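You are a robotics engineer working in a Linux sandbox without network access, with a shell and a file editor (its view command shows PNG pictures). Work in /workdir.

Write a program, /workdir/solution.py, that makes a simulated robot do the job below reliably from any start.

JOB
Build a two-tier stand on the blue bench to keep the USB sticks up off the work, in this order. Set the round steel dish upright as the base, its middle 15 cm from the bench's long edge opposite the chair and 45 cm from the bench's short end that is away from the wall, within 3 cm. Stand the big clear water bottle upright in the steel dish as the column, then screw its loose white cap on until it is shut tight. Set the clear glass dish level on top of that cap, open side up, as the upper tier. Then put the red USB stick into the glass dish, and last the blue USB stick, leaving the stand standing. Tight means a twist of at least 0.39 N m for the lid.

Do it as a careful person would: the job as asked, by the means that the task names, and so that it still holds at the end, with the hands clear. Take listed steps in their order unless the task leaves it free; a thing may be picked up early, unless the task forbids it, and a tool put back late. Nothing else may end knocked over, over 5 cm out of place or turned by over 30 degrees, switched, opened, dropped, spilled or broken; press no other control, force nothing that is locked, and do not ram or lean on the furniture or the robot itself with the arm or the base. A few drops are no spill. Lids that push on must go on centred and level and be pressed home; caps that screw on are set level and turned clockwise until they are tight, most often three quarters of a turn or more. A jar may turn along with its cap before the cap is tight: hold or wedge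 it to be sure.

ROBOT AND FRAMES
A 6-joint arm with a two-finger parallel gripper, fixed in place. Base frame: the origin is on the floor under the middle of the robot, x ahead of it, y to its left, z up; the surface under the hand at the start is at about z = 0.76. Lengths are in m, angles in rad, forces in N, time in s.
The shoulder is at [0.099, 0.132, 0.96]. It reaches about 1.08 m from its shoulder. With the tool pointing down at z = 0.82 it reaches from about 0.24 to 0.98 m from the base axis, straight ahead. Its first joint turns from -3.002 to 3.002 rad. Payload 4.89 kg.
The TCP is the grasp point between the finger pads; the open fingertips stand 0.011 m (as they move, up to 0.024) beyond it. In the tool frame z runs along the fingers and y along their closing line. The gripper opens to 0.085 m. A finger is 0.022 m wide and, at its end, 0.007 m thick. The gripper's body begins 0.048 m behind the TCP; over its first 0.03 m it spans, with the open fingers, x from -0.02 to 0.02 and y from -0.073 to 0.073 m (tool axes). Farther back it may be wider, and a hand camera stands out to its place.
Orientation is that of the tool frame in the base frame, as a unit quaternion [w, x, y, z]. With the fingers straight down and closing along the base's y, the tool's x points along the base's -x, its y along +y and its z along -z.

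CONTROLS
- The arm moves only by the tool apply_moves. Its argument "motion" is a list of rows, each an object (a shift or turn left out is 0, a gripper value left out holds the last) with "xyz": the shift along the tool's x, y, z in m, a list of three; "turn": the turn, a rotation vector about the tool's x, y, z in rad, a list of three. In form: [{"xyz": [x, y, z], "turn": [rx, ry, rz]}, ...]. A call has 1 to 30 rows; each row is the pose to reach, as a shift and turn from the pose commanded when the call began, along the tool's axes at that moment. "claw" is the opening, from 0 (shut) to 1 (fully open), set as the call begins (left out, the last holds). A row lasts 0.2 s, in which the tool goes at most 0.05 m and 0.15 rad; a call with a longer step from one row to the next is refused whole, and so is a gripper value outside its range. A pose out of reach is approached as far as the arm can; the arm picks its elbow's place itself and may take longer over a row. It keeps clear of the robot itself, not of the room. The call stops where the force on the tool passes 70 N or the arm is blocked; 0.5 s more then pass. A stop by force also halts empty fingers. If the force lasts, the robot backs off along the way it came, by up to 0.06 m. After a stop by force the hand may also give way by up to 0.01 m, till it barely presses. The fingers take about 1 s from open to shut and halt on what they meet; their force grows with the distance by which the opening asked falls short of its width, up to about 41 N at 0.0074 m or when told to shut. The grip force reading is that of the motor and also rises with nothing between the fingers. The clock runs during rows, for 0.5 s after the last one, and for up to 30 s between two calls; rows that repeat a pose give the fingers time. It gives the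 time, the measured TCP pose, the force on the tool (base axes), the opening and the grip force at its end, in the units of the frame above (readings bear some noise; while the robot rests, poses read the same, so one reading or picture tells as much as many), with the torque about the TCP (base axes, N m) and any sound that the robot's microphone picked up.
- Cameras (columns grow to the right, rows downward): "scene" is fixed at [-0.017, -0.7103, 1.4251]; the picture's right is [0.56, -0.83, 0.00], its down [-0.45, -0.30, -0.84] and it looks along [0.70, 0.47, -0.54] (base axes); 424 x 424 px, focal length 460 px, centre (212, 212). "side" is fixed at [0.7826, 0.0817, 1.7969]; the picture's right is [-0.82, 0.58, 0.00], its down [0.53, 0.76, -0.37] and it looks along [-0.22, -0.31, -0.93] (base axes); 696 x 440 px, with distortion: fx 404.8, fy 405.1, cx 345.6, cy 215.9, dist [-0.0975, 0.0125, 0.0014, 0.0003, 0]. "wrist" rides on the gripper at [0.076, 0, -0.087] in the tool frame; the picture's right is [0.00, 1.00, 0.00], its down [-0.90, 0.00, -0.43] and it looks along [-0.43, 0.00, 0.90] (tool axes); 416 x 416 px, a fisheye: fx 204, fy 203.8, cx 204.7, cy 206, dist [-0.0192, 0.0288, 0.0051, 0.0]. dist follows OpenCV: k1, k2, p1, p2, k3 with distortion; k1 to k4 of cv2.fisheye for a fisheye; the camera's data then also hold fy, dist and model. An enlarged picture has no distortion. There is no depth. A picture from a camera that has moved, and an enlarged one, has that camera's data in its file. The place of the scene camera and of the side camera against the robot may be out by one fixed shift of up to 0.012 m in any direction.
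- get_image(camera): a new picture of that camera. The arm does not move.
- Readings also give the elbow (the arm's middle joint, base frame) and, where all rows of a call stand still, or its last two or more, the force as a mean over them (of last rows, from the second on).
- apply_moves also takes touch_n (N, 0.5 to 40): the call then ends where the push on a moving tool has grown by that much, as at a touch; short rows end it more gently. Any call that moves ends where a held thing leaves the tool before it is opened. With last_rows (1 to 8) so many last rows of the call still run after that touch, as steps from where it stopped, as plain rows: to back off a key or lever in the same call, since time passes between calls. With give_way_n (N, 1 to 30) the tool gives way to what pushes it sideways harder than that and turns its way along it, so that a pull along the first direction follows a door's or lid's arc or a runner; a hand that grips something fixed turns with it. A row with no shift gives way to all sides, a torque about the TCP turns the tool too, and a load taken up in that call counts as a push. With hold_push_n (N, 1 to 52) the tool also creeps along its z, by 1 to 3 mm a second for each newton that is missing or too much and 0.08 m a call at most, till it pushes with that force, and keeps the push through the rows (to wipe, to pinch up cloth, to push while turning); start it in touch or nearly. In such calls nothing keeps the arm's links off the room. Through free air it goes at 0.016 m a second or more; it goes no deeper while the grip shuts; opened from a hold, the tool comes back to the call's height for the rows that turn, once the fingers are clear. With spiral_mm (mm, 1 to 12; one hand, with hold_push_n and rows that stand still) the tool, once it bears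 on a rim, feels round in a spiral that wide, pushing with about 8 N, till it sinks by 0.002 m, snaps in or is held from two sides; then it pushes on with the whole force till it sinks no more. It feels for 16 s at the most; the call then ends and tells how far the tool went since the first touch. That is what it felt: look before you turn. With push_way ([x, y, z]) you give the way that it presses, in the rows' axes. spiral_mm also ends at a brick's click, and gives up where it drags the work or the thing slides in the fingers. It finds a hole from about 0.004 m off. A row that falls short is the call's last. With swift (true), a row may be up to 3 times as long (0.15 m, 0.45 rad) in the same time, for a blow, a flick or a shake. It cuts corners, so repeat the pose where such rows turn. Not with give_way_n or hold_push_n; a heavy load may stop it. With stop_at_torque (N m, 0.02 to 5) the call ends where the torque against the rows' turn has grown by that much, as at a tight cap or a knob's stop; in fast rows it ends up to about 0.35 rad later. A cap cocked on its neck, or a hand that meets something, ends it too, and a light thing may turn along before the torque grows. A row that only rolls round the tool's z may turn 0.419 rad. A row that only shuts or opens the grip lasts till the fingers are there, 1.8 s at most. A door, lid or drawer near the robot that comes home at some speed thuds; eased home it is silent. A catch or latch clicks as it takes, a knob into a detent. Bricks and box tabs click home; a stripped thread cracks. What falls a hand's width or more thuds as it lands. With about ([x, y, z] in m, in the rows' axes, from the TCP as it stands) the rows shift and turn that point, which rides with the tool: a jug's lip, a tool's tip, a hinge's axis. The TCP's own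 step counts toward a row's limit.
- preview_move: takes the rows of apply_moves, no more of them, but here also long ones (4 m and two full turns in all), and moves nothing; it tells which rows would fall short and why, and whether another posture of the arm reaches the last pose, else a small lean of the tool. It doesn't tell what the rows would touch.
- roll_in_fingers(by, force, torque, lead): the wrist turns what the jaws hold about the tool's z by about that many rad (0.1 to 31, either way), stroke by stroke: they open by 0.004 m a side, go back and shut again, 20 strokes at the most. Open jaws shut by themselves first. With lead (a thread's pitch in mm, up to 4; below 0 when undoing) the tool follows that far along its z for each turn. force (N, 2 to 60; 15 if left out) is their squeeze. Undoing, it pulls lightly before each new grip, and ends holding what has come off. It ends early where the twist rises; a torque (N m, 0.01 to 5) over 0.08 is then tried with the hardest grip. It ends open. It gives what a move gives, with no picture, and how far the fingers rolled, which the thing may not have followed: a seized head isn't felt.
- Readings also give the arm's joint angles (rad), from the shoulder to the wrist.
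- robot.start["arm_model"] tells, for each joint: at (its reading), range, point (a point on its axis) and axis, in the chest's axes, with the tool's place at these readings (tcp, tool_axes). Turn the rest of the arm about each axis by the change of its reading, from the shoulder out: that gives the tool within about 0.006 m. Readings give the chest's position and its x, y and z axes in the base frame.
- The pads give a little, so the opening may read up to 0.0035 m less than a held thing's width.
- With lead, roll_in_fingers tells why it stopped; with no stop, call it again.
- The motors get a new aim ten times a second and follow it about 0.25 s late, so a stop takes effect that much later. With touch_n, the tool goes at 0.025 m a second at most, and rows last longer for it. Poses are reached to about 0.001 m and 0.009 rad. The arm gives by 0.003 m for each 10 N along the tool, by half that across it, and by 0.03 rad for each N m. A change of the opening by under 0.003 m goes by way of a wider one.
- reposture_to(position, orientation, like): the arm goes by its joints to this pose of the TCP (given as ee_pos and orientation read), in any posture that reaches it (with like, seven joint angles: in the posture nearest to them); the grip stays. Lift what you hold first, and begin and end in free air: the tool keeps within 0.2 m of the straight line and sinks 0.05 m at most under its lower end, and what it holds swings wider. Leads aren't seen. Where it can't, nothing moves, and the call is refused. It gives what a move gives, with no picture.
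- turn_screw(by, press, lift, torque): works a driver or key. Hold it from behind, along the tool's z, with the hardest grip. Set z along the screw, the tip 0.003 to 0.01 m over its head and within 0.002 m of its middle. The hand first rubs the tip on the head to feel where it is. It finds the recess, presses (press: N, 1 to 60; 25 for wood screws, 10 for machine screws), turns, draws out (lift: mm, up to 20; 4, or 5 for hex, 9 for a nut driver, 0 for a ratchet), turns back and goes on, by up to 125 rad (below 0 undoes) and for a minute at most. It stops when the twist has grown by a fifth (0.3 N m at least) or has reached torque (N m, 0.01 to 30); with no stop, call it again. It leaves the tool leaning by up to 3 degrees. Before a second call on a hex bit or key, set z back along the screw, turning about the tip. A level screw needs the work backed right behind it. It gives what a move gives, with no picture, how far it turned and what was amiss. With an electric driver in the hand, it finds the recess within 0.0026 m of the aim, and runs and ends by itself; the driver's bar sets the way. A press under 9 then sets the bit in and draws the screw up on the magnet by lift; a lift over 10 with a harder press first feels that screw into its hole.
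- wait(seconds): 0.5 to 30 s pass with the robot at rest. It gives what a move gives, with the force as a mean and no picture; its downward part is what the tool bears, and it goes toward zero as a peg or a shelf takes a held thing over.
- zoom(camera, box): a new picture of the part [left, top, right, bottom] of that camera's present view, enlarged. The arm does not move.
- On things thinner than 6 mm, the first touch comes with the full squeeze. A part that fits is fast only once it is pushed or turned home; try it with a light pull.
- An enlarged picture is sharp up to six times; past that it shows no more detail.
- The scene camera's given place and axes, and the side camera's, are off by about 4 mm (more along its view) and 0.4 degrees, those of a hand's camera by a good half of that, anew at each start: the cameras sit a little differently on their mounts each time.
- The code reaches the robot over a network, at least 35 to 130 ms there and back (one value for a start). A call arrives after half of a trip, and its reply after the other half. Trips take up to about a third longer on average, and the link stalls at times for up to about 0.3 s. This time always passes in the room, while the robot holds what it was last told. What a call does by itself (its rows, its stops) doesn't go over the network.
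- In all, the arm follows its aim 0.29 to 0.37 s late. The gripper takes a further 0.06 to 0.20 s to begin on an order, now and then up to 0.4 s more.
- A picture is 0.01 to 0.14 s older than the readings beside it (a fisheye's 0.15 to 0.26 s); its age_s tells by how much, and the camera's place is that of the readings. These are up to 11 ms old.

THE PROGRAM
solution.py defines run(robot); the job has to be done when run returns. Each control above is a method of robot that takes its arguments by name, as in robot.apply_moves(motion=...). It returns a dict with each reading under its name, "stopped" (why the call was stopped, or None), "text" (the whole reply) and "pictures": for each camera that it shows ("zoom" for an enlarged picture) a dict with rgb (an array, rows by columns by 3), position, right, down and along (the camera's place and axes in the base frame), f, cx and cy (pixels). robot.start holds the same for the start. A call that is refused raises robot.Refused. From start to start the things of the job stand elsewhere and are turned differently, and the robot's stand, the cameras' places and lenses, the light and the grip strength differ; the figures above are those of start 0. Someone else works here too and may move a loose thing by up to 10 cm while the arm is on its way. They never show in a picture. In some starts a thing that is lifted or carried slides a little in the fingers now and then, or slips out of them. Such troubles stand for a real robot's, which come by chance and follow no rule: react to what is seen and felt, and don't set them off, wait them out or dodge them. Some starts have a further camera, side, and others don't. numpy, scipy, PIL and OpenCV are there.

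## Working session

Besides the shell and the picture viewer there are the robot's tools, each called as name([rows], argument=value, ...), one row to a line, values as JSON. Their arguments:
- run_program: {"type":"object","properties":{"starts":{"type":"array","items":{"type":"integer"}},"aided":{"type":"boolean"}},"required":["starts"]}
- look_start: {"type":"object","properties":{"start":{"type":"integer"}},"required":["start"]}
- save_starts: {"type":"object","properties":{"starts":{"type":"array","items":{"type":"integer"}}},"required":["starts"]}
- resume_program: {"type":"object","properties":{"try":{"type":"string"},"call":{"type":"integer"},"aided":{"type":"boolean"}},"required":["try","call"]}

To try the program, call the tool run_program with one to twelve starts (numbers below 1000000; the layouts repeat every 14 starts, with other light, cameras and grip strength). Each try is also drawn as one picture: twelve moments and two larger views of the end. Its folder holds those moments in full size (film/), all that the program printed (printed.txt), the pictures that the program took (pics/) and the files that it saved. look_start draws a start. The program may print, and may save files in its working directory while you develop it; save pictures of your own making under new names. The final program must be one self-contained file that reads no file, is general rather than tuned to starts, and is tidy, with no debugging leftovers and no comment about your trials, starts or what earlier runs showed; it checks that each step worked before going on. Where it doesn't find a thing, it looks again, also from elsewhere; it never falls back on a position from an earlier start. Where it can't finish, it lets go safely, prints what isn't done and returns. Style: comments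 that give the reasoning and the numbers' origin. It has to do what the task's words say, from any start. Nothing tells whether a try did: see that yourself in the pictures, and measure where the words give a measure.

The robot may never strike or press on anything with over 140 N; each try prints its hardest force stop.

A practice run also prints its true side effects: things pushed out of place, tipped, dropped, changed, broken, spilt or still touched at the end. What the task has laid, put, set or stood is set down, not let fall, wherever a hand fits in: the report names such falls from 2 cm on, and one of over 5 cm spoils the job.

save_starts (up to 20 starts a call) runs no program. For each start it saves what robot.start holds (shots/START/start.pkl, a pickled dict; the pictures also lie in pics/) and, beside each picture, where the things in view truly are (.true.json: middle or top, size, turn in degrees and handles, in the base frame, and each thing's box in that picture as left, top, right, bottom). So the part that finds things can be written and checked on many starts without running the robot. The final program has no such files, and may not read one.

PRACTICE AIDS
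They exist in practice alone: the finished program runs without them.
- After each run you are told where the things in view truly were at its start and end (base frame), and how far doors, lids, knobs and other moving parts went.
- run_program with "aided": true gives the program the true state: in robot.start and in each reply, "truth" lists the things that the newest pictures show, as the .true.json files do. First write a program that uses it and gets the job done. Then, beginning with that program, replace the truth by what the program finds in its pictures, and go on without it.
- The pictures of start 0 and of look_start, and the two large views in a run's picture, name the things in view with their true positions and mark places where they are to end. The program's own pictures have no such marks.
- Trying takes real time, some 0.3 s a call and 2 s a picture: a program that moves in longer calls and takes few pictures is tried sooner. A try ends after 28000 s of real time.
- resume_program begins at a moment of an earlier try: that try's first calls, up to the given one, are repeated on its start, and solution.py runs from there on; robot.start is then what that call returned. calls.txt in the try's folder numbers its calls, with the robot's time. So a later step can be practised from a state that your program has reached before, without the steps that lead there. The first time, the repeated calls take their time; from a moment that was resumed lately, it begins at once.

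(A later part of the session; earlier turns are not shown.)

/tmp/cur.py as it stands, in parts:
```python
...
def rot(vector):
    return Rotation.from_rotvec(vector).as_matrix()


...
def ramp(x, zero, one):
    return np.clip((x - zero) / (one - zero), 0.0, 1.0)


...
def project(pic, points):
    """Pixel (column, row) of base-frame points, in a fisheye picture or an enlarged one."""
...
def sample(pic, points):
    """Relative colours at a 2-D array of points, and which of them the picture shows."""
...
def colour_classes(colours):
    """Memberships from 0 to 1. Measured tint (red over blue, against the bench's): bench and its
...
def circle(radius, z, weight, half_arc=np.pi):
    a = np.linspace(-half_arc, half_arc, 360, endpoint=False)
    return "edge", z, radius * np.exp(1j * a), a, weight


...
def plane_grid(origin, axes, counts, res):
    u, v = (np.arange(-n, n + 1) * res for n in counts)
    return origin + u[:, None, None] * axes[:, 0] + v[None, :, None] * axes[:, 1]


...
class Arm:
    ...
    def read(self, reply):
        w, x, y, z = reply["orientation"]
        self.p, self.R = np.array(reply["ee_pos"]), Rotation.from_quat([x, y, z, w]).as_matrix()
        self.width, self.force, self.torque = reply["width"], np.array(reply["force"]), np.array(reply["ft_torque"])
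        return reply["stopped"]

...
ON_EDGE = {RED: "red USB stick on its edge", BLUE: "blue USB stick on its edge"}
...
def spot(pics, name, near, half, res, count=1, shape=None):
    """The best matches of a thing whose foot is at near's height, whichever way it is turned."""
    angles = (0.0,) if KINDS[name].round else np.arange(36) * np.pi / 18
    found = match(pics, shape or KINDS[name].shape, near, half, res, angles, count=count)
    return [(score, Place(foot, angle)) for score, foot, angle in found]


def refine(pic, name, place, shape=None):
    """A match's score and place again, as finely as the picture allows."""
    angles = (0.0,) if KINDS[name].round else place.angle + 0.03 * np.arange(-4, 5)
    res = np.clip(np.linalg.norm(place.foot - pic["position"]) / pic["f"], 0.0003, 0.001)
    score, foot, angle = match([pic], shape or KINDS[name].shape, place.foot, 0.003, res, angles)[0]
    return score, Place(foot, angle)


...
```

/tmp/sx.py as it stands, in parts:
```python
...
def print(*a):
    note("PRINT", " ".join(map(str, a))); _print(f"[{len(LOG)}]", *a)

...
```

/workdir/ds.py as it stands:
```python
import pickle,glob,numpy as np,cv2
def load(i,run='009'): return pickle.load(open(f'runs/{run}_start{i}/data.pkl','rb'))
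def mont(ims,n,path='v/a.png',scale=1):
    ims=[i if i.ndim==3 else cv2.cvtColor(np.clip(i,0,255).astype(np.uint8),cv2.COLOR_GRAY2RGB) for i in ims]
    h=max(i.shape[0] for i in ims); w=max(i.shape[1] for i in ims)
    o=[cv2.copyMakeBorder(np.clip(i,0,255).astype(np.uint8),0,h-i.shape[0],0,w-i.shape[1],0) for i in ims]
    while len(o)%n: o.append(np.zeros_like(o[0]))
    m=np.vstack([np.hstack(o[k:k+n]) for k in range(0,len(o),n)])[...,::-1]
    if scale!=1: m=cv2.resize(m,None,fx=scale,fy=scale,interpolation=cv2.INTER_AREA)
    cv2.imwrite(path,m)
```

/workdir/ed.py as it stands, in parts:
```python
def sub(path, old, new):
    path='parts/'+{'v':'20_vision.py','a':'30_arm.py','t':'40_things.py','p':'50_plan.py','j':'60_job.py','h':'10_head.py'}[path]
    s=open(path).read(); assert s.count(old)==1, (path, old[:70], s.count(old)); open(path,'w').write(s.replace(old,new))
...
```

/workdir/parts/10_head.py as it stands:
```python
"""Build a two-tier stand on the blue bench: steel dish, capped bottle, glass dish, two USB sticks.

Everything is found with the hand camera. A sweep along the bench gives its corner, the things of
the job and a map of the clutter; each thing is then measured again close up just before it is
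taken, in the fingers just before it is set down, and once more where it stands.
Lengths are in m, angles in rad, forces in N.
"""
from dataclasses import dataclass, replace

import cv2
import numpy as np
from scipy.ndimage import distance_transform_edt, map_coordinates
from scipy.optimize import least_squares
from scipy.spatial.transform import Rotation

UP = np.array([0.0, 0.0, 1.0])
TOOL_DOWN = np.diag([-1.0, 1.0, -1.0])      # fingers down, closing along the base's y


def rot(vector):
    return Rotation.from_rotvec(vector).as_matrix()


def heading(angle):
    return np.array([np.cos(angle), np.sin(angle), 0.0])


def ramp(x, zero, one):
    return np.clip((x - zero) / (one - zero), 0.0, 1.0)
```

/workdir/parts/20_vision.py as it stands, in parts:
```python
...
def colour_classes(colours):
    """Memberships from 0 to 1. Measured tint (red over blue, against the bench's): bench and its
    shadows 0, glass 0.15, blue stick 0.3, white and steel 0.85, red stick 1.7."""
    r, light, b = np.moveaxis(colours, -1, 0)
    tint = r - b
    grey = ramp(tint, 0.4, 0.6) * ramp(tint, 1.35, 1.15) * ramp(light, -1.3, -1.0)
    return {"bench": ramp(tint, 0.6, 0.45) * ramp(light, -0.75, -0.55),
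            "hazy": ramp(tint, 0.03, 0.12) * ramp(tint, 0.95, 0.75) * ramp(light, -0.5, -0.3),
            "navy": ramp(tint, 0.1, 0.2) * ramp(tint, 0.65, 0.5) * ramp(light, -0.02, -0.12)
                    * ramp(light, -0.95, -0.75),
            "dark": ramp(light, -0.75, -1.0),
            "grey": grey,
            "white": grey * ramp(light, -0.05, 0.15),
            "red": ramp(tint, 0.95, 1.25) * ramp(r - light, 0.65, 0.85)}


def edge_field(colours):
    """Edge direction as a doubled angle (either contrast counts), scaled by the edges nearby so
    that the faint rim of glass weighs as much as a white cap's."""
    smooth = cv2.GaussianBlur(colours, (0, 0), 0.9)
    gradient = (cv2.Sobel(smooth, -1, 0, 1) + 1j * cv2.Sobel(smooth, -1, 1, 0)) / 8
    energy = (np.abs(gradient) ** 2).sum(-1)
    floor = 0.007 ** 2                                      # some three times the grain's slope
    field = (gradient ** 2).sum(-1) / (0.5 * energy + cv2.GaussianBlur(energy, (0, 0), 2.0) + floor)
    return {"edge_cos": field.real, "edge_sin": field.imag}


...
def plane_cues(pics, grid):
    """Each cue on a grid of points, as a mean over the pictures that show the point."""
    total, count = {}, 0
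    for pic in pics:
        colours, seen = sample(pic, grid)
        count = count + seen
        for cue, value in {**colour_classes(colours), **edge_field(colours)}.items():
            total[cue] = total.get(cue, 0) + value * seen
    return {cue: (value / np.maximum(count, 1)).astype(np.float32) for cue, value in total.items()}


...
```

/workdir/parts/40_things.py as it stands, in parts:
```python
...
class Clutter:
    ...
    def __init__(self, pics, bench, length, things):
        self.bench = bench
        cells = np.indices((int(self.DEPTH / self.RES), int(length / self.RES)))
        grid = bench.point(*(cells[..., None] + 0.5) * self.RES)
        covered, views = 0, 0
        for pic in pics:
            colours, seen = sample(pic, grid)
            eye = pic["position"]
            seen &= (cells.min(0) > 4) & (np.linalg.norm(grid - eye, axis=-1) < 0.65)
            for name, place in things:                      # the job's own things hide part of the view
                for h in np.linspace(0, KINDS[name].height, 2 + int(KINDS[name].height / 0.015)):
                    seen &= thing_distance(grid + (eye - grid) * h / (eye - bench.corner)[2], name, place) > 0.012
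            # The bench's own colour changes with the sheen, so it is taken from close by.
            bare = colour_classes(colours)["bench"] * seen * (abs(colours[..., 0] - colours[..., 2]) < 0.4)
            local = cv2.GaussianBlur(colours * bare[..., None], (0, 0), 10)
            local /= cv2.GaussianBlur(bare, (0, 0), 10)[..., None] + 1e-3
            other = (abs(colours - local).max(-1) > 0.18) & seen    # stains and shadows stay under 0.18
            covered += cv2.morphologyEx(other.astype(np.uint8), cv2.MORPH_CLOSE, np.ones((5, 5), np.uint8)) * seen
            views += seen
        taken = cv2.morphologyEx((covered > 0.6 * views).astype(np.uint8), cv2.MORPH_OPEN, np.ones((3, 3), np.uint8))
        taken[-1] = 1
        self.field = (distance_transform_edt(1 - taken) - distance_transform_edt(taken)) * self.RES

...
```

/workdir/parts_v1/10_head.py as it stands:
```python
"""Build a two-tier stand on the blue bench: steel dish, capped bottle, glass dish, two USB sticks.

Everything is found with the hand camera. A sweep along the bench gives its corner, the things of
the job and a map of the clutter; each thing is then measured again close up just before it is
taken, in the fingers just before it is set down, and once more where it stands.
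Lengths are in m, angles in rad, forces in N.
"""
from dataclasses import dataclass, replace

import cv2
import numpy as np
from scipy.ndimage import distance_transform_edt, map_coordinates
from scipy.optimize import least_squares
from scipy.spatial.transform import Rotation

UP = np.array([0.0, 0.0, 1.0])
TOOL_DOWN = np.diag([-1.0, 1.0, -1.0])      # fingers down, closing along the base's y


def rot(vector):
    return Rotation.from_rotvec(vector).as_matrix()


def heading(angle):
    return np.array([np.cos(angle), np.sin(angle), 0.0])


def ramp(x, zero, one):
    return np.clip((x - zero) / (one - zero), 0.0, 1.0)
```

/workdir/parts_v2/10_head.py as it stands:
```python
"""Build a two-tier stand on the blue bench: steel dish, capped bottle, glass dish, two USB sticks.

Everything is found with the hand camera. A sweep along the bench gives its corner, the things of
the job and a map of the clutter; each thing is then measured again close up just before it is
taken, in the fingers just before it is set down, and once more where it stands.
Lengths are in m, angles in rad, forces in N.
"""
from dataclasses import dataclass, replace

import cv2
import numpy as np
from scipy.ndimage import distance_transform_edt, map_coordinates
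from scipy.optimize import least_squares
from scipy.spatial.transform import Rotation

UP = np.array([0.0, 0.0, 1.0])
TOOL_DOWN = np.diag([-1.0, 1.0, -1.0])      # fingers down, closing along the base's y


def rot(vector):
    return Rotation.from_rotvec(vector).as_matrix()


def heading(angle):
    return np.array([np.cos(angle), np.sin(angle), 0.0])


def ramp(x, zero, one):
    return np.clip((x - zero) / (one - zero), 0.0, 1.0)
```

```bash
cd /workdir && cat > t12.py <<'EOF'
import sys,pickle,numpy as np,subprocess,collections
subprocess.run('cat parts/*.py > /tmp/cur.py',shell=True); sys.path.insert(0,'/tmp'); import cur as m
np.set_printoptions(linewidth=200,precision=2,suppress=True)
S=pickle.load(open('/tmp/sticks.pkl','rb'))
by=collections.defaultdict(list)
for run,k,pic,ts in S:
    for t in ts:
        if t['tilt']>10: continue
        a=np.radians(t['yaw']); ax=m.rot(a*m.UP)
        c=np.r_[t['centre'][:2],0.769]
        g=m.plane_grid(c,ax,(12,3),0.001); col,seen=m.sample(pic,g); body=np.median(col.reshape(-1,3),0)
        g=m.plane_grid(c-0.009*m.UP,ax,(40,30),0.001); col,seen=m.sample(pic,g)
        ring=np.median(col.reshape(-1,3),0)
        if body[0]-body[2]>0.9: continue
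        by[run].append((k,body,ring,np.median(pic['rgb'].reshape(-1,3),0)))
for run,v in by.items():
    print(run)
    for k,b,r,rgb in v[:5]:
        d=b-r
        print('   ',k,'tint %.2f light %.2f | bench tint %.2f light %.2f | diff'%(b[0]-b[2],b[1],r[0]-r[2],r[1]),d,'dt %.2f'%(d[0]-d[2]),rgb)
EOF
python t12.py
```

```text
019_start10
    24 tint 0.52 light -0.01 | bench tint 0.08 light 0.04 | diff [ 0.23 -0.05 -0.21] dt 0.44 [ 74. 127. 203.]
    29 tint 0.57 light 0.07 | bench tint 0.19 light 0.15 | diff [ 0.18 -0.08 -0.2 ] dt 0.38 [ 80. 139. 221.]
    46 tint 0.36 light -0.14 | bench tint 0.02 light 0.02 | diff [ 0.12 -0.16 -0.22] dt 0.34 [35. 40. 35.]
    75 tint 0.24 light -0.26 | bench tint 0.03 light -0.01 | diff [-0.07 -0.26 -0.28] dt 0.21 [100. 160. 242.]
    78 tint 0.20 light -0.35 | bench tint -0.07 light -0.07 | diff [-0.04 -0.27 -0.31] dt 0.27 [ 94. 153. 233.]
019_start7
    19 tint 0.17 light -0.29 | bench tint -0.03 light -0.04 | diff [-0.07 -0.25 -0.27] dt 0.19 [ 97. 154. 236.]
    24 tint 0.23 light -0.21 | bench tint 0.04 light -0.00 | diff [-0.03 -0.21 -0.22] dt 0.19 [100. 163. 248.]
    45 tint 0.26 light -0.19 | bench tint 0.04 light 0.01 | diff [ 0.   -0.19 -0.22] dt 0.22 [41. 45. 37.]
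    72 tint 0.21 light -0.13 | bench tint 0.03 light 0.01 | diff [ 0.06 -0.15 -0.11] dt 0.17 [110. 168. 251.]
    75 tint 0.18 light -0.25 | bench tint -0.00 light -0.03 | diff [-0.06 -0.22 -0.24] dt 0.18 [108. 167. 241.]
022_start20
    19 tint 0.27 light -0.24 | bench tint 0.01 light 0.05 | diff [-0.06 -0.28 -0.32] dt 0.26 [ 81. 130. 202.]
    24 tint 0.40 light -0.07 | bench tint 0.09 light 0.13 | diff [ 0.02 -0.21 -0.28] dt 0.31 [ 73. 120. 194.]
    29 tint 0.39 light -0.06 | bench tint 0.07 light 0.17 | diff [ 0.01 -0.23 -0.31] dt 0.32 [ 69. 118. 192.]
    44 tint 0.36 light -0.15 | bench tint -0.02 light -0.06 | diff [ 0.18 -0.09 -0.19] dt 0.37 [31. 35. 31.]
    62 tint 0.18 light -0.35 | bench tint -0.04 light -0.00 | diff [-0.13 -0.35 -0.34] dt 0.22 [ 82. 136. 220.]
022_start21
    19 tint 0.20 light -0.30 | bench tint 0.01 light -0.02 | diff [-0.1  -0.28 -0.29] dt 0.19 [ 83. 130. 207.]
    24 tint 0.32 light -0.21 | bench tint 0.07 light 0.00 | diff [-0.01 -0.21 -0.26] dt 0.25 [ 79. 130. 207.]
    44 tint 0.20 light -0.15 | bench tint 0.03 light 0.02 | diff [-0.03 -0.17 -0.2 ] dt 0.17 [34. 38. 32.]
    72 tint 0.37 light -0.14 | bench tint 0.03 light 0.01 | diff [ 0.09 -0.16 -0.24] dt 0.33 [ 92. 144. 225.]
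    75 tint 0.27 light -0.27 | bench tint 0.01 light -0.04 | diff [-0.02 -0.23 -0.28] dt 0.26 [ 99. 159. 247.]
022_start22
    24 tint 0.35 light -0.17 | bench tint 0.04 light 0.06 | diff [ 0.02 -0.23 -0.3 ] dt 0.32 [ 77. 133. 214.]
    29 tint 0.35 light -0.14 | bench tint 0.08 light 0.11 | diff [-0.02 -0.25 -0.3 ] dt 0.27 [ 65. 115. 186.]
    34 tint 0.35 light -0.12 | bench tint 0.09 light 0.13 | diff [-0.03 -0.24 -0.29] dt 0.26 [ 68. 120. 195.]
    44 tint 0.38 light -0.15 | bench tint -0.02 light -0.04 | diff [ 0.18 -0.11 -0.23] dt 0.40 [30. 34. 28.]
    68 tint 0.24 light -0.30 | bench tint 0.01 light 0.01 | diff [-0.11 -0.31 -0.34] dt 0.23 [ 84. 140. 218.]
022_start23
    14 tint 0.20 light -0.40 | bench tint -0.06 light -0.24 | diff [ 0.04 -0.16 -0.21] dt 0.25 [ 82. 126. 188.]
    19 tint 0.30 light -0.41 | bench tint -0.01 light -0.24 | diff [ 0.06 -0.17 -0.25] dt 0.30 [ 77. 117. 182.]
    25 tint 0.50 light -0.21 | bench tint 0.06 light -0.13 | diff [ 0.21 -0.07 -0.22] dt 0.44 [ 72. 116. 183.]
    46 tint 0.37 light -0.28 | bench tint 0.08 light -0.19 | diff [ 0.12 -0.09 -0.17] dt 0.29 [37. 39. 33.]
    61 tint 0.19 light -0.36 | bench tint 0.02 light -0.10 | diff [-0.07 -0.26 -0.24] dt 0.17 [ 88. 140. 217.]
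022_start24
    24 tint 0.33 light -0.13 | bench tint 0.05 light 0.01 | diff [ 0.07 -0.14 -0.2 ] dt 0.28 [102. 160. 243.]
    29 tint 0.44 light -0.01 | bench tint 0.21 light 0.13 | diff [ 0.07 -0.15 -0.16] dt 0.23 [ 95. 152. 231.]
    46 tint 0.17 light -0.27 | bench tint 0.05 light 0.04 | diff [-0.13 -0.3  -0.24] dt 0.11 [54. 57. 48.]
    73 tint 0.23 light -0.17 | bench tint 0.02 light -0.01 | diff [ 0.05 -0.15 -0.16] dt 0.21 [126. 184. 254.]
    76 tint 0.18 light -0.26 | bench tint -0.13 light -0.11 | diff [ 0.08 -0.16 -0.23] dt 0.31 [123. 181. 254.]
022_start25
    19 tint 0.24 light -0.31 | bench tint -0.02 light -0.07 | diff [-0.02 -0.23 -0.28] dt 0.26 [ 72. 126. 197.]
    24 tint 0.41 light -0.17 | bench tint 0.08 light 0.02 | diff [ 0.06 -0.19 -0.26] dt 0.32 [ 71. 126. 198.]
    39 tint 0.13 light -0.30 | bench tint -0.04 light -0.09 | diff [-0.06 -0.21 -0.23] dt 0.17 [34. 39. 32.]
    68 tint 0.41 light -0.18 | bench tint 0.03 light -0.02 | diff [ 0.11 -0.16 -0.26] dt 0.38 [ 75. 130. 204.]
    72 tint 0.30 light -0.29 | bench tint 0.03 light -0.09 | diff [ 0.01 -0.21 -0.26] dt 0.27 [ 80. 138. 211.]
022_start26
    21 tint 0.16 light -0.27 | bench tint 0.06 light 0.05 | diff [-0.18 -0.33 -0.28] dt 0.10 [ 79. 126. 195.]
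    27 tint 0.32 light -0.09 | bench tint 0.17 light 0.12 | diff [-0.05 -0.21 -0.2 ] dt 0.15 [ 80. 136. 215.]
    33 tint 0.37 light -0.05 | bench tint 0.20 light 0.15 | diff [-0.02 -0.2  -0.19] dt 0.17 [ 78. 136. 215.]
    49 tint 0.04 light -0.24 | bench tint -0.01 light -0.01 | diff [-0.14 -0.23 -0.19] dt 0.05 [40. 46. 40.]
    76 tint 0.09 light -0.31 | bench tint -0.01 light 0.00 | diff [-0.16 -0.31 -0.27] dt 0.11 [108. 167. 241.]
022_start27
    14 tint 0.26 light -0.49 | bench tint -0.06 light -0.21 | diff [-0.03 -0.29 -0.34] dt 0.32 [ 81. 129. 198.]
    19 tint 0.25 light -0.48 | bench tint -0.05 light -0.20 | diff [-0.06 -0.28 -0.36] dt 0.30 [ 73. 121. 189.]
    24 tint 0.47 light -0.21 | bench tint 0.04 light -0.08 | diff [ 0.16 -0.13 -0.27] dt 0.43 [ 61. 105. 169.]
    44 tint 0.34 light -0.22 | bench tint 0.01 light -0.04 | diff [ 0.06 -0.19 -0.27] dt 0.33 [31. 34. 28.]
    74 tint 0.35 light -0.25 | bench tint 0.02 light -0.03 | diff [ 0.03 -0.22 -0.3 ] dt 0.33 [ 80. 135. 212.]
022_start28
    19 tint 0.48 light 0.04 | bench tint 0.11 light 0.12 | diff [ 0.17 -0.08 -0.19] dt 0.36 [ 78. 129. 208.]
    24 tint 0.49 light 0.04 | bench tint 0.19 light 0.14 | diff [ 0.12 -0.11 -0.19] dt 0.31 [ 76. 129. 208.]
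    29 tint 0.50 light 0.01 | bench tint 0.17 light 0.13 | diff [ 0.13 -0.13 -0.21] dt 0.33 [ 83. 138. 221.]
    44 tint 0.46 light -0.04 | bench tint 0.04 light 0.02 | diff [ 0.24 -0.06 -0.18] dt 0.42 [32. 35. 30.]
    71 tint 0.44 light -0.07 | bench tint 0.08 light 0.03 | diff [ 0.15 -0.1  -0.21] dt 0.35 [ 99. 154. 223.]
022_start29
    19 tint 0.33 light -0.20 | bench tint -0.00 light 0.02 | diff [ 0.05 -0.22 -0.28] dt 0.33 [ 78. 125. 194.]
    24 tint 0.52 light -0.07 | bench tint 0.12 light 0.04 | diff [ 0.17 -0.11 -0.23] dt 0.40 [ 80. 131. 203.]
    29 tint 0.53 light 0.01 | bench tint 0.15 light 0.11 | diff [ 0.16 -0.1  -0.23] dt 0.39 [ 78. 128. 200.]
    40 tint 0.32 light -0.17 | bench tint 0.02 light -0.04 | diff [ 0.11 -0.12 -0.19] dt 0.30 [35. 38. 31.]
    67 tint 0.23 light -0.30 | bench tint 0.03 light -0.01 | diff [-0.1  -0.28 -0.3 ] dt 0.20 [102. 157. 234.]
022_start30
    20 tint 0.32 light -0.19 | bench tint -0.04 light 0.01 | diff [ 0.07 -0.2  -0.29] dt 0.36 [ 81. 124. 192.]
    25 tint 0.44 light -0.06 | bench tint 0.07 light 0.06 | diff [ 0.14 -0.12 -0.24] dt 0.37 [ 73.  118.5 187. ]
    30 tint 0.42 light -0.03 | bench tint 0.12 light 0.17 | diff [ 0.02 -0.2  -0.27] dt 0.30 [ 70. 116. 183.]
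    47 tint 0.14 light -0.22 | bench tint 0.00 light -0.00 | diff [-0.09 -0.21 -0.23] dt 0.14 [36. 39. 32.]
    74 tint 0.37 light -0.15 | bench tint 0.01 light 0.01 | diff [ 0.1  -0.16 -0.26] dt 0.35 [ 98. 153. 228.]
022_start31
    19 tint 0.44 light -0.04 | bench tint 0.10 light 0.07 | diff [ 0.14 -0.11 -0.2 ] dt 0.35 [ 95. 158. 229.]
    24 tint 0.32 light -0.12 | bench tint 0.14 light 0.07 | diff [ 0.01 -0.2  -0.16] dt 0.17 [103. 175. 254.]
    29 tint 0.28 light -0.19 | bench tint 0.13 light 0.08 | diff [-0.07 -0.27 -0.22] dt 0.15 [ 98. 167. 248.]
    39 tint 0.22 light -0.15 | bench tint 0.00 light -0.01 | diff [ 0.06 -0.14 -0.16] dt 0.22 [43. 48. 37.]
    66 tint 0.33 light -0.09 | bench tint 0.06 light 0.02 | diff [ 0.13 -0.12 -0.14] dt 0.27 [118. 191. 254.]
024_start0
    19 tint 0.35 light -0.13 | bench tint 0.05 light 0.09 | diff [ 0.   -0.22 -0.29] dt 0.30 [ 80. 128. 200.]
    24 tint 0.44 light -0.05 | bench tint 0.12 light 0.11 | diff [ 0.06 -0.16 -0.25] dt 0.31 [ 77. 127. 200.]
    29 tint 0.37 light -0.07 | bench tint 0.10 light 0.13 | diff [ 0.01 -0.2  -0.26] dt 0.27 [ 80. 131. 205.]
    45 tint 0.28 light -0.27 | bench tint 0.01 light -0.02 | diff [-0.04 -0.26 -0.31] dt 0.27 [37. 40. 33.]
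    63 tint 0.19 light -0.29 | bench tint -0.02 light 0.02 | diff [-0.11 -0.31 -0.32] dt 0.21 [ 96. 142. 223.]
024_start6
    19 tint 0.42 light -0.09 | bench tint 0.04 light 0.10 | diff [ 0.08 -0.2  -0.31] dt 0.38 [ 82. 129. 194.]
    24 tint 0.41 light -0.08 | bench tint 0.09 light 0.14 | diff [ 0.01 -0.23 -0.31] dt 0.31 [ 73. 118. 182.]
    29 tint 0.38 light -0.08 | bench tint 0.06 light 0.15 | diff [ 0.02 -0.23 -0.31] dt 0.32 [ 66. 109. 170.]
    44 tint 0.36 light -0.19 | bench tint 0.02 light -0.01 | diff [ 0.08 -0.18 -0.26] dt 0.34 [31. 33. 26.]
    62 tint 0.17 light -0.34 | bench tint -0.04 light 0.01 | diff [-0.14 -0.35 -0.35] dt 0.21 [ 78. 126. 195.]
024_start8
    24 tint 0.32 light -0.22 | bench tint 0.02 light 0.06 | diff [-0.05 -0.28 -0.34] dt 0.30 [ 75. 123. 195.]
    29 tint 0.33 light -0.14 | bench tint 0.07 light 0.14 | diff [-0.06 -0.28 -0.32] dt 0.25 [ 74. 124. 195.]
    45 tint 0.24 light -0.29 | bench tint -0.03 light -0.05 | diff [-0.01 -0.24 -0.28] dt 0.27 [32. 35. 29.]
    69 tint 0.38 light -0.16 | bench tint 0.02 light 0.03 | diff [ 0.07 -0.2  -0.29] dt 0.35 [ 93. 147. 224.]
    72 tint 0.24 light -0.37 | bench tint -0.02 light -0.06 | diff [-0.08 -0.31 -0.34] dt 0.26 [ 95. 151. 234.]
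026_start0
    19 tint 0.35 light -0.14 | bench tint 0.05 light 0.09 | diff [ 0.   -0.23 -0.3 ] dt 0.30 [ 80. 127. 199.]
    24 tint 0.43 light -0.05 | bench tint 0.12 light 0.11 | diff [ 0.05 -0.17 -0.25] dt 0.31 [ 77. 127. 200.]
    29 tint 0.38 light -0.07 | bench tint 0.10 light 0.13 | diff [ 0.02 -0.2  -0.26] dt 0.28 [ 80. 131. 205.]
    44 tint 0.24 light -0.28 | bench tint -0.00 light -0.02 | diff [-0.07 -0.27 -0.31] dt 0.24 [36. 39. 32.]
    62 tint 0.19 light -0.30 | bench tint -0.03 light 0.02 | diff [-0.1  -0.32 -0.32] dt 0.22 [ 93. 138. 217.]
026_start2
    19 tint 0.36 light -0.14 | bench tint -0.00 light 0.03 | diff [ 0.1  -0.17 -0.26] dt 0.36 [ 92. 143. 220.]
    24 tint 0.49 light -0.02 | bench tint 0.11 light 0.07 | diff [ 0.18 -0.08 -0.2 ] dt 0.38 [ 84. 134. 209.]
    29 tint 0.59 light 0.12 | bench tint 0.18 light 0.15 | diff [ 0.24 -0.03 -0.18] dt 0.42 [ 80. 130. 202.]
    44 tint 0.26 light -0.23 | bench tint 0.03 light -0.01 | diff [-0.03 -0.22 -0.25] dt 0.23 [35. 37. 30.]
    71 tint 0.35 light -0.11 | bench tint 0.03 light 0.01 | diff [ 0.14 -0.12 -0.19] dt 0.32 [119. 177. 254.]
026_start4
    19 tint 0.16 light -0.20 | bench tint -0.01 light -0.01 | diff [-0.   -0.19 -0.17] dt 0.17 [112. 165. 247.]
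    24 tint 0.21 light -0.13 | bench tint 0.12 light 0.04 | diff [-0.02 -0.17 -0.11] dt 0.09 [117. 175. 254.]
    29 tint 0.15 light -0.14 | bench tint 0.18 light 0.10 | diff [-0.13 -0.24 -0.1 ] dt -0.04 [114. 173. 254.]
    39 tint -0.04 light -0.40 | bench tint 0.01 light -0.04 | diff [-0.3  -0.35 -0.24] dt -0.05 [41. 43. 38.]
    66 tint 0.15 light -0.12 | bench tint 0.05 light 0.02 | diff [ 0.04 -0.13 -0.06] dt 0.10 [145. 198. 255.]
027_start0
    19 tint 0.35 light -0.14 | bench tint 0.06 light 0.09 | diff [-0.01 -0.23 -0.3 ] dt 0.29 [ 80. 127. 200.]
    24 tint 0.43 light -0.06 | bench tint 0.12 light 0.11 | diff [ 0.05 -0.17 -0.25] dt 0.30 [ 77. 127. 200.]
    29 tint 0.38 light -0.07 | bench tint 0.10 light 0.13 | diff [ 0.01 -0.2  -0.26] dt 0.28 [ 80. 131. 205.]
    44 tint 0.26 light -0.27 | bench tint 0.00 light -0.01 | diff [-0.04 -0.25 -0.3 ] dt 0.26 [36. 39. 32.]
    62 tint 0.19 light -0.30 | bench tint -0.02 light 0.03 | diff [-0.12 -0.33 -0.33] dt 0.21 [ 93. 138. 217.]
027_start4
    19 tint 0.14 light -0.20 | bench tint -0.00 light -0.01 | diff [-0.02 -0.19 -0.17] dt 0.15 [112. 166. 248.]
    24 tint 0.20 light -0.12 | bench tint 0.12 light 0.05 | diff [-0.02 -0.17 -0.11] dt 0.09 [117. 174. 254.]
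    29 tint 0.14 light -0.14 | bench tint 0.18 light 0.10 | diff [-0.14 -0.24 -0.1 ] dt -0.04 [114. 173. 254.]
    39 tint -0.06 light -0.39 | bench tint 0.00 light -0.03 | diff [-0.31 -0.36 -0.24] dt -0.07 [41. 43. 38.]
    66 tint 0.15 light -0.11 | bench tint 0.05 light 0.02 | diff [ 0.04 -0.13 -0.06] dt 0.10 [145. 198. 255.]
```

```bash
cd /workdir && grep -h "share" runs/0{19,22,24,26,27}_*/notes.txt | awk '{print $3,$4}' | tr '\n' ';'; echo; grep -h "in hand blue" runs/0{19,22,24,26,27}_*/notes.txt | cut -d' ' -f7- | tr '\n' ';'
```

```text
0.6781 0.;0.1536 0.652;0.6731 0.;0.1806 0.6972;0.6949 0.;0.1911 0.6638;0.6733 0.;0.1808 0.6612;0.653 0.;0.147 0.6709;0.6829 0.;0.1997 0.663;0.6768 0.;0.1775 0.6814;0.6958 0.;0.1887 0.6703;0.6758 0.;0.154 0.6348;0.6676 0.;0.1535 0.6467;0.6829 0.;0.1736 0.6625;0.6685 0.;0.1609 0.66;0.6668 0.;0.1491 0.648;0.6764 0.;0.1774 0.6635;0.6684 0.;0.1628 0.7117;0.6442 0.0001;0.4721 0.0611;0.4689 0.0612;0.609 0.0089;0.6334 0.0015;0.6412 0.0001;0.5357 0.0162;0.4999 0.0506;
0.4016 [3.79,-0.166,0.] 0.018;0.352 [-0.5084,-0.0644,0.] 0.0181;0.542 [0.0005,-0.0431,-0.] 0.018;0.5652 [-1.2079,0.0641,0.] 0.018;0.3756 [-1.5102,0.3952,0.] 0.018;0.5856 [-1.71,0.3046,-0.] 0.018;0.4451 [2.0936,0.2715,0.] 0.0182;0.578 [-0.5787,0.4173,0.] 0.018;0.5453 [-0.0164,0.0684,0.] 0.018;0.5469 [-0.6669,0.2347,-0.] 0.0181;0.5275 [-0.2131,0.1397,0.] 0.0181;0.5882 [-0.0538,-0.0751,0.] 0.018;0.526 [-0.3581,0.0064,-0.] 0.0182;0.4918 [-0.349,0.3435,-0.] 0.0181;0.6328 [-1.1283,-0.2161,-0.] 0.018;
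```

```bash
cd /workdir && cat > t13.py <<'EOF'
# evaluate blue stick cue: true scores / errors and best false scores
import sys,pickle,numpy as np,subprocess,collections,multiprocessing as mp
src=sys.argv[1] if len(sys.argv)>1 else 'parts'
subprocess.run(f'cat {src}/*.py > /tmp/cur.py',shell=True); sys.path.insert(0,'/tmp'); import cur as m
import cv2; cv2.setNumThreads(1)
S=pickle.load(open('/tmp/sticks.pkl','rb'))
def isblue(pic,t):
    g=m.plane_grid(np.r_[t['centre'][:2],0.769],m.rot(np.radians(t['yaw'])*m.UP),(10,2),0.001); col=m.sample(pic,g)[0]
    b=np.median(col.reshape(-1,col.shape[-1]),0); return b[0]-b[2]<0.9
def one(i):
    run,k,pic,ts=S[i]; pic=dict(pic); res=[]
    for t in ts:
        if not isblue(pic,t): continue
        near=np.r_[t['centre'][:2],0.76]
        d=near-pic['position']; ang=np.degrees(np.arctan2(np.hypot(*d[:2]),-d[2]))
        if ang>40 or np.median(pic['rgb'][...,2])<100: continue
        r=[m.refine(pic,n,m.spot([pic],n,near,0.012,0.001)[0][1]) for n in (m.BLUE,m.ON_EDGE[m.BLUE])]
        edge=t['tilt']>45
        err=r[edge][1].foot-near; ax=m.rot(np.radians(t['yaw'])*m.UP)
        fs=[0,0]
        if np.linalg.norm(d)/pic['f']>0.0006 and np.linalg.norm(d)/pic['f']<0.00095:
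            mid=pic['position']+pic['along']*(0.76-pic['position'][2])/pic['along'][2]
            for j,n in enumerate((m.BLUE,m.ON_EDGE[m.BLUE])):
                c=[m.refine(pic,n,p)[0] for _,p in m.spot([pic],n,mid,0.125,0.001,count=3) if np.linalg.norm(p.foot-near)>0.04]
                fs[j]=max(c+[0])
        res.append((run,k,edge,r[0][0],r[1][0],(ax.T@err)[:2]*1e3,fs,np.linalg.norm(d)/pic['f']*1e3))
    return res
if __name__=='__main__':
    seen=collections.Counter(); idx=[]
    for i,s in enumerate(S):
        if s[0] in('026_start0','026_start4','027_start0') and s[1]<100: continue
        idx.append(i)
    with mp.Pool(2) as p: R=[r for rs in p.map(one,idx,8) for r in rs]
    pickle.dump(R,open(f'/tmp/res_{src}.pkl','wb'))
    by=collections.defaultdict(list)
    for r in R: by[r[0]].append(r)
    for run,v in by.items():
        f=[r for r in v if not r[2]]; e=[r for r in v if r[2]]
        print(run,'flat %d min %.2f med %.2f (other lie margin %.2f)'%(len(f),min(r[3] for r in f),np.median([r[3] for r in f]),min(r[3]-r[4] for r in f)),'err',np.round(np.median([r[5] for r in f],0),1),
              'false %.2f %.2f'%tuple(np.max([r[6] for r in v],0)), 'edge',[(r[1],round(r[4],2),round(r[3],2)) for r in e])
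EOF
cp -r parts parts_v3; time python t13.py parts_v3
```

```text
019_start10 flat 8 min 0.58 med 0.68 (other lie margin 0.06) err [ 3.  -1.8] false 0.00 0.00 edge []
019_start7 flat 13 min 0.56 med 0.64 (other lie margin 0.10) err [-1.2  0.1] false 0.43 0.41 edge []
022_start20 flat 9 min 0.62 med 0.69 (other lie margin 0.02) err [0.2 1.4] false 0.00 0.00 edge []
022_start21 flat 14 min 0.60 med 0.74 (other lie margin 0.21) err [-2.1 -3.3] false 0.39 0.42 edge []
022_start22 flat 40 min 0.69 med 0.73 (other lie margin 0.23) err [ 1.7 -1.1] false 0.00 0.00 edge []
022_start23 flat 14 min 0.69 med 0.75 (other lie margin 0.16) err [ 0.1 -0.3] false 0.00 0.00 edge []
022_start24 flat 7 min 0.53 med 0.63 (other lie margin -0.03) err [-0.5  0. ] false 0.00 0.00 edge []
022_start25 flat 9 min 0.68 med 0.71 (other lie margin 0.13) err [-1.5 -0.2] false 0.00 0.00 edge []
022_start26 flat 13 min 0.56 med 0.65 (other lie margin -0.04) err [ 1.1 -4.7] false 0.00 0.00 edge []
022_start27 flat 9 min 0.70 med 0.74 (other lie margin 0.10) err [ 1.8 -0.1] false 0.00 0.00 edge []
022_start28 flat 9 min 0.57 med 0.69 (other lie margin 0.15) err [ 0.8 -1.4] false 0.00 0.00 edge []
022_start29 flat 7 min 0.66 med 0.68 (other lie margin 0.05) err [ 0.1 -0.6] false 0.00 0.00 edge []
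022_start30 flat 7 min 0.58 med 0.73 (other lie margin 0.16) err [0.2 0.9] false 0.00 0.00 edge []
022_start31 flat 9 min 0.60 med 0.67 (other lie margin 0.05) err [0.9 0.9] false 0.52 0.37 edge []
024_start0 flat 10 min 0.62 med 0.74 (other lie margin 0.18) err [ 2.3 -3.9] false 0.00 0.00 edge [(165, 0.5, 0.75), (188, 0.53, 0.71), (192, 0.45, 0.83), (199, 0.51, 0.72), (203, 0.52, 0.72), (207, 0.45, 0.84), (214, 0.5, 0.72), (218, 0.49, 0.71), (222, 0.45, 0.83), (229, 0.49, 0.73), (233, 0.52, 0.72), (237, 0.45, 0.82), (244, 0.5, 0.7), (269, 0.5, 0.71), (273, 0.45, 0.83), (280, 0.51, 0.72), (284, 0.5, 0.71), (288, 0.46, 0.82), (295, 0.51, 0.71), (299, 0.5, 0.71), (303, 0.45, 0.83), (310, 0.5, 0.72), (314, 0.53, 0.72), (318, 0.45, 0.84), (325, 0.5, 0.71), (329, 0.45, 0.78), (375, 0.55, 0.85), (394, 0.66, 0.83)]
024_start6 flat 5 min 0.63 med 0.72 (other lie margin 0.21) err [-0.1  0.7] false 0.00 0.00 edge []
024_start8 flat 4 min 0.62 med 0.72 (other lie margin 0.18) err [-0.7 -0.6] false 0.00 0.00 edge []
026_start0 flat 2 min 0.69 med 0.73 (other lie margin 0.28) err [-2.9 -0.3] false 0.00 0.00 edge [(126, 0.69, 0.4), (309, 0.63, 0.32), (318, 0.65, 0.35), (321, 0.72, 0.42)]
026_start2 flat 9 min 0.56 med 0.69 (other lie margin 0.13) err [ 2. -2.] false 0.00 0.00 edge [(123, 0.72, 0.35), (263, 0.64, 0.45), (290, 0.73, 0.4)]
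026_start4 flat 9 min 0.60 med 0.64 (other lie margin 0.10) err [ 3.3 -4.8] false 0.00 0.00 edge []Traceback (most recent call last):
  File "/workdir/t13.py", line 39, in <module>
    print(run,'flat %d min %.2f med %.2f (other lie margin %.2f)'%(len(f),min(r[3] for r in f),np.median([r[3] for r in f]),min(r[3]-r[4] for r in f)),'err',np.round(np.median([r[5] for r in f],0),1),
                                                                          ~~~^^^^^^^^^^^^^^^^^
ValueError: min() iterable argument is empty

real	4m26.147s
user	7m42.768s
sys	0m1.593s
```

```bash
cd /workdir && python - <<'EOF'
import pickle,numpy as np,collections
R=pickle.load(open('/tmp/res_parts_v3.pkl','rb'))
print(sorted(collections.Counter(round(r[7],1) for r in R).items()))
for r in R:
    if r[0]=='027_start4': print(r[1],r[2],round(r[3],2),round(r[4],2),np.round(r[5],1),round(r[7],2))
EOF
cat ed.py
```

```text
[(np.float64(0.3), 32), (np.float64(0.5), 1), (np.float64(0.8), 3), (np.float64(1.1), 10), (np.float64(1.2), 119), (np.float64(1.3), 28), (np.float64(1.4), 16), (np.float64(1.5), 49), (np.float64(1.6), 38), (np.float64(1.7), 1)]
19 False 0.48 0.49 [-1.6 -7.9] 1.64
24 False 0.56 0.53 [-2.5 -6.2] 1.47
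29 False 0.53 0.45 [ 0.5 -3.5] 1.43
66 False 0.45 0.45 [-2.2 -0.7] 1.2
85 False 0.48 0.49 [-2.5 -8. ] 1.66
90 False 0.53 0.5 [-2.5 -6.3] 1.48
95 False 0.55 0.44 [ 0.6 -3.1] 1.47
105 False 0.65 0.53 [ 2.3 -4.6] 1.19
118 False 0.57 0.47 [ 3.5 -5.1] 1.2
121 False 0.63 0.53 [ 3.3 -5.1] 1.2
129 False 0.66 0.53 [ 2.2 -4.7] 1.19
132 False 0.65 0.52 [ 3.9 -2. ] 1.19
139 False 0.66 0.52 [ 2.4 -4.9] 1.19
142 False 0.64 0.52 [ 2.4 -4.9] 1.19
180 True 0.24 0.31 [ -2.1 -10. ] 1.5
347 True 0.21 0.36 [-1.2 -2.7] 1.19
350 True 0.21 0.38 [-0.9  2.2] 1.19
372 True 0.26 0.36 [-1.5 -9.6] 1.64
377 True 0.26 0.51 [-0.9 -7.4] 1.45
382 True 0.29 0.56 [-0.5 -3.3] 1.45
418 True 0.21 0.4 [-1.  2.] 1.2
442 True 0.24 0.32 [-2.4 -9.7] 1.63
447 True 0.29 0.55 [-0.9 -7.3] 1.46
452 True 0.27 0.51 [-1.  -3.3] 1.42
485 True 0.21 0.35 [-1.2 -3.2] 1.2
511 True 0.26 0.36 [-1.4 -9.7] 1.63
516 True 0.28 0.53 [-0.7 -7.6] 1.46
521 True 0.29 0.55 [-0.6 -3.4] 1.45
559 True 0.21 0.38 [-0.9 -1.9] 1.19
584 True 0.26 0.35 [-2.  -9.7] 1.62
589 True 0.27 0.52 [-1.1 -7.5] 1.46
594 True 0.3 0.56 [-0.6 -3.2] 1.45
630 True 0.25 0.32 [-16.1   0.3] 1.28
633 True 0.21 0.35 [-0.2 -0.8] 1.19
659 True 0.23 0.31 [-14.3  -1. ] 1.63
664 True 0.29 0.54 [-0.7 -7.7] 1.45
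669 True 0.28 0.53 [-0.7 -3.2] 1.44
707 True 0.26 0.33 [-3.9 -8.2] 1.28
710 True 0.25 0.45 [ 4.3 -4.8] 1.19
734 True 0.24 0.33 [-2.2 -9.9] 1.63
739 True 0.29 0.54 [-0.8 -7.6] 1.46
744 True 0.3 0.57 [-0.6 -3.4] 1.42
783 True 0.26 0.47 [ 4.5 -4.9] 1.18
808 True 0.24 0.33 [-1.3 -9.5] 1.64
813 True 0.27 0.53 [-1.  -7.6] 1.45
818 True 0.29 0.55 [-0.8 -3.3] 1.46
854 True 0.21 0.4 [2.5 2.9] 1.2
879 True 0.23 0.32 [-1.9 -9.5] 1.63
884 True 0.28 0.54 [-1.3 -7.2] 1.45
889 True 0.17 0.31 [ 0.8 -7.9] 1.35
def sub(path, old, new):
    path='parts/'+{'v':'20_vision.py','a':'30_arm.py','t':'40_things.py','p':'50_plan.py','j':'60_job.py','h':'10_head.py'}[path]
    s=open(path).read(); assert s.count(old)==1, (path, old[:70], s.count(old)); open(path,'w').write(s.replace(old,new))
def span(path, start, stop, new):
    path='parts/'+{'v':'20_vision.py','a':'30_arm.py','t':'40_things.py','p':'50_plan.py','j':'60_job.py','h':'10_head.py'}[path]
    s=open(path).read(); assert s.count(start)==1,(start,s.count(start)); a=s.index(start); b=s.index(stop,a) if stop else len(s)
    open(path,'w').write(s[:a]+new+s[b:])
```

```bash
cd /workdir && python - <<'EOF'
from ed import *
sub('v','''    """Memberships from 0 to 1. Measured tint (red over blue, against the bench's): bench and its
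    shadows 0, glass 0.15, blue stick 0.3, white and steel 0.85, red stick 1.7."""''','''    """Memberships from 0 to 1. Measured tint (red over blue, against the bench's): bench and its
    shadows 0, glass 0.15, blue stick up to 0.6, white and steel 0.85, red stick 1.7."""''')
sub('v','''            "navy": ramp(tint, 0.1, 0.2) * ramp(tint, 0.65, 0.5) * ramp(light, -0.02, -0.12)
                    * ramp(light, -0.95, -0.75),
''','''            "bluish": ramp(tint, 0.75, 0.6) * ramp(light, -0.95, -0.75),
''')
sub('v','''def edge_field(colours):''','''def local_contrast(colours, seen, res):
    """Colours against those of the bare bench within 4 cm, since the sheen shifts them as much as
    the blue stick does."""
    bare = (colour_classes(colours)["bench"] * seen * (abs(colours[..., 0] - colours[..., 2]) < 0.4))[..., None]
    box = (int(0.08 / res) | 1,) * 2
    sums = cv2.blur(np.dstack([colours * bare, bare]), box, borderType=cv2.BORDER_CONSTANT)
    return colours - sums[..., :3] / (sums[..., 3:] + 1e-3)


def edge_field(colours):''')
sub('v','''        for cue, value in {**colour_classes(colours), **edge_field(colours)}.items():
''','''        cues = colour_classes(colours) | edge_field(colours)
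        # The blue stick is 0.15 to 0.35 darker than the bench beside it, and unlike a shadow it is
        # also 0.1 to 0.3 more purple. The bench's blue is often clipped, so no test rests on that.
        r, g, b = np.moveaxis(local_contrast(colours, seen, np.linalg.norm(grid[0, 1] - grid[0, 0])), -1, 0)
        cues["navy"] = cues["bluish"] * ramp(r - g, 0.03, 0.1) * ramp(np.minimum(g, b), -0.04, -0.11)
        for cue, value in cues.items():
''')
sub('t','''            # The bench's own colour changes with the sheen, so it is taken from close by.
            bare = colour_classes(colours)["bench"] * seen * (abs(colours[..., 0] - colours[..., 2]) < 0.4)
            local = cv2.GaussianBlur(colours * bare[..., None], (0, 0), 10)
            local /= cv2.GaussianBlur(bare, (0, 0), 10)[..., None] + 1e-3
            other = (abs(colours - local).max(-1) > 0.18) & seen    # stains and shadows stay under 0.18
''','''            contrast = abs(local_contrast(colours, seen, self.RES)).max(-1)
            other = (contrast > 0.18) & seen                # stains and shadows stay under 0.18
''')
EOF
python - <<'EOF'
s=open('/workdir/t13.py').read()
s=s.replace("edge=t['tilt']>45","edge=45<t['tilt']<135")
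s=s.replace("np.linalg.norm(d)/pic['f']>0.0006 and np.linalg.norm(d)/pic['f']<0.00095","0.00105<np.linalg.norm(d)/pic['f']<0.00135 and i%2==0")
s=s.replace("        idx.append(i)","        seen[s[0]]+=1\n        if seen[s[0]]<=(16 if s[0][:3]!='027' else 30): idx.append(i)")
s=s.replace("        print(run,'flat","        if not f: f=[(0,0,0,0,0,np.zeros(2))]\n        print(run,'flat")
open('/workdir/t13.py','w').write(s)
EOF
cd /workdir && time python t13.py parts
```

```text
019_start10 flat 5 min 0.74 med 0.78 (other lie margin 0.21) err [ 3.4 -3.1] false 0.35 0.57 edge []
019_start7 flat 7 min 0.74 med 0.77 (other lie margin 0.28) err [0.4 0.3] false 0.47 0.50 edge []
022_start20 flat 6 min 0.75 med 0.79 (other lie margin 0.26) err [0.4 0.4] false 0.30 0.36 edge []
022_start21 flat 8 min 0.78 med 0.81 (other lie margin 0.37) err [-3.1 -1.5] false 0.40 0.38 edge []
022_start22 flat 5 min 0.77 med 0.80 (other lie margin 0.34) err [ 0.1 -1.3] false 0.44 0.60 edge []
022_start23 flat 13 min 0.78 med 0.79 (other lie margin 0.38) err [ 0.1 -0.3] false 0.41 0.37 edge []
022_start24 flat 5 min 0.72 med 0.74 (other lie margin 0.17) err [-1.3 -0.7] false 0.34 0.54 edge []
022_start25 flat 7 min 0.76 med 0.78 (other lie margin 0.32) err [-1.6 -0.1] false 0.44 0.48 edge []
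022_start26 flat 8 min 0.72 med 0.76 (other lie margin 0.13) err [ 1.4 -5.5] false 0.41 0.43 edge []
022_start27 flat 7 min 0.78 med 0.80 (other lie margin 0.29) err [ 1.8 -0.9] false 0.28 0.26 edge []
022_start28 flat 6 min 0.75 med 0.81 (other lie margin 0.28) err [ 0.6 -0.5] false 0.31 0.36 edge []
022_start29 flat 6 min 0.75 med 0.78 (other lie margin 0.24) err [ 0.2 -0.4] false 0.34 0.39 edge []
022_start30 flat 5 min 0.77 med 0.82 (other lie margin 0.37) err [0.2 1. ] false 0.35 0.42 edge []
022_start31 flat 6 min 0.76 med 0.78 (other lie margin 0.35) err [0.7 0.9] false 0.41 0.49 edge []
024_start0 flat 6 min 0.78 med 0.82 (other lie margin 0.37) err [ 0.7 -4.9] false 0.39 0.33 edge []
024_start6 flat 5 min 0.76 med 0.80 (other lie margin 0.29) err [-0.1  0.7] false 0.46 0.43 edge []
024_start8 flat 4 min 0.76 med 0.79 (other lie margin 0.26) err [-0.7 -0.6] false 0.42 0.60 edge []
026_start0 flat 1 min 0.00 med 0.00 (other lie margin 0.00) err [0. 0.] false 0.29 0.47 edge [(126, 0.76, 0.48)]
026_start2 flat 7 min 0.78 med 0.81 (other lie margin 0.37) err [ 3.5 -0.9] false 0.26 0.22 edge [(123, 0.83, 0.42)]
026_start4 flat 9 min 0.71 med 0.74 (other lie margin 0.18) err [ 3.1 -2.3] false 0.39 0.33 edge []
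027_start0 flat 5 min 0.79 med 0.79 (other lie margin 0.24) err [4.1 2.7] false 0.41 0.51 edge []
027_start4 flat 14 min 0.62 med 0.68 (other lie margin 0.02) err [ 1.4 -4.6] false 0.47 0.33 edge []
real	4m19.140s
user	7m10.972s
sys	0m3.435s
```

```bash
cd /workdir && cat > t14.py <<'EOF'
import sys,pickle,numpy as np,subprocess,cv2
subprocess.run(f'cat parts/*.py > /tmp/cur.py',shell=True); sys.path.insert(0,'/tmp'); import cur as m
from ds import mont
S={(s[0],s[1]):s for s in pickle.load(open('/tmp/sticks.pkl','rb'))}
R=pickle.load(open('/tmp/res_parts.pkl','rb'))
ims=[]
for r in sorted(R,key=lambda r:-r[6][1])[:6]:
    run,k,pic,ts=S[r[0],r[1]]; pic=dict(pic); n=m.ON_EDGE[m.BLUE]
    mid=pic['position']+pic['along']*(0.76-pic['position'][2])/pic['along'][2]
    im=pic['rgb'].copy()
    for _,p in m.spot([pic],n,mid,0.125,0.001,count=3):
        s,p=m.refine(pic,n,p); u=m.project(pic,p.foot+0.012*m.UP).astype(int); cv2.putText(im,'%.2f'%s,tuple(u.tolist()),0,.5,(255,255,0),1); cv2.circle(im,tuple(u.tolist()),2,(255,0,0),-1)
    cv2.putText(im,f'{run} {k}',(5,20),0,.5,(255,255,0),1); ims.append(im)
for k in (347,350,418,485,559,633,707,710,783,854):
    run,k,pic,ts=S['027_start4',k]; pic=dict(pic)
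    for t in ts:
        if 45<t['tilt']<135:
            near=np.r_[t['centre'][:2],.76]
            print(k,[round(m.refine(pic,n,m.spot([pic],n,near,0.012,0.001)[0][1])[0],2) for n in (m.BLUE,m.ON_EDGE[m.BLUE])])
    if k in(347,710): ims.append(pic['rgb'].copy())
mont(ims,4)
EOF
python t14.py
```

```text
347 [0.29, 0.57]
350 [0.29, 0.55]
418 [0.29, 0.56]
485 [0.28, 0.55]
559 [0.29, 0.56]
633 [0.28, 0.55]
707 [0.47, 0.51]
710 [0.31, 0.6]
783 [0.33, 0.61]
854 [0.29, 0.55]
```

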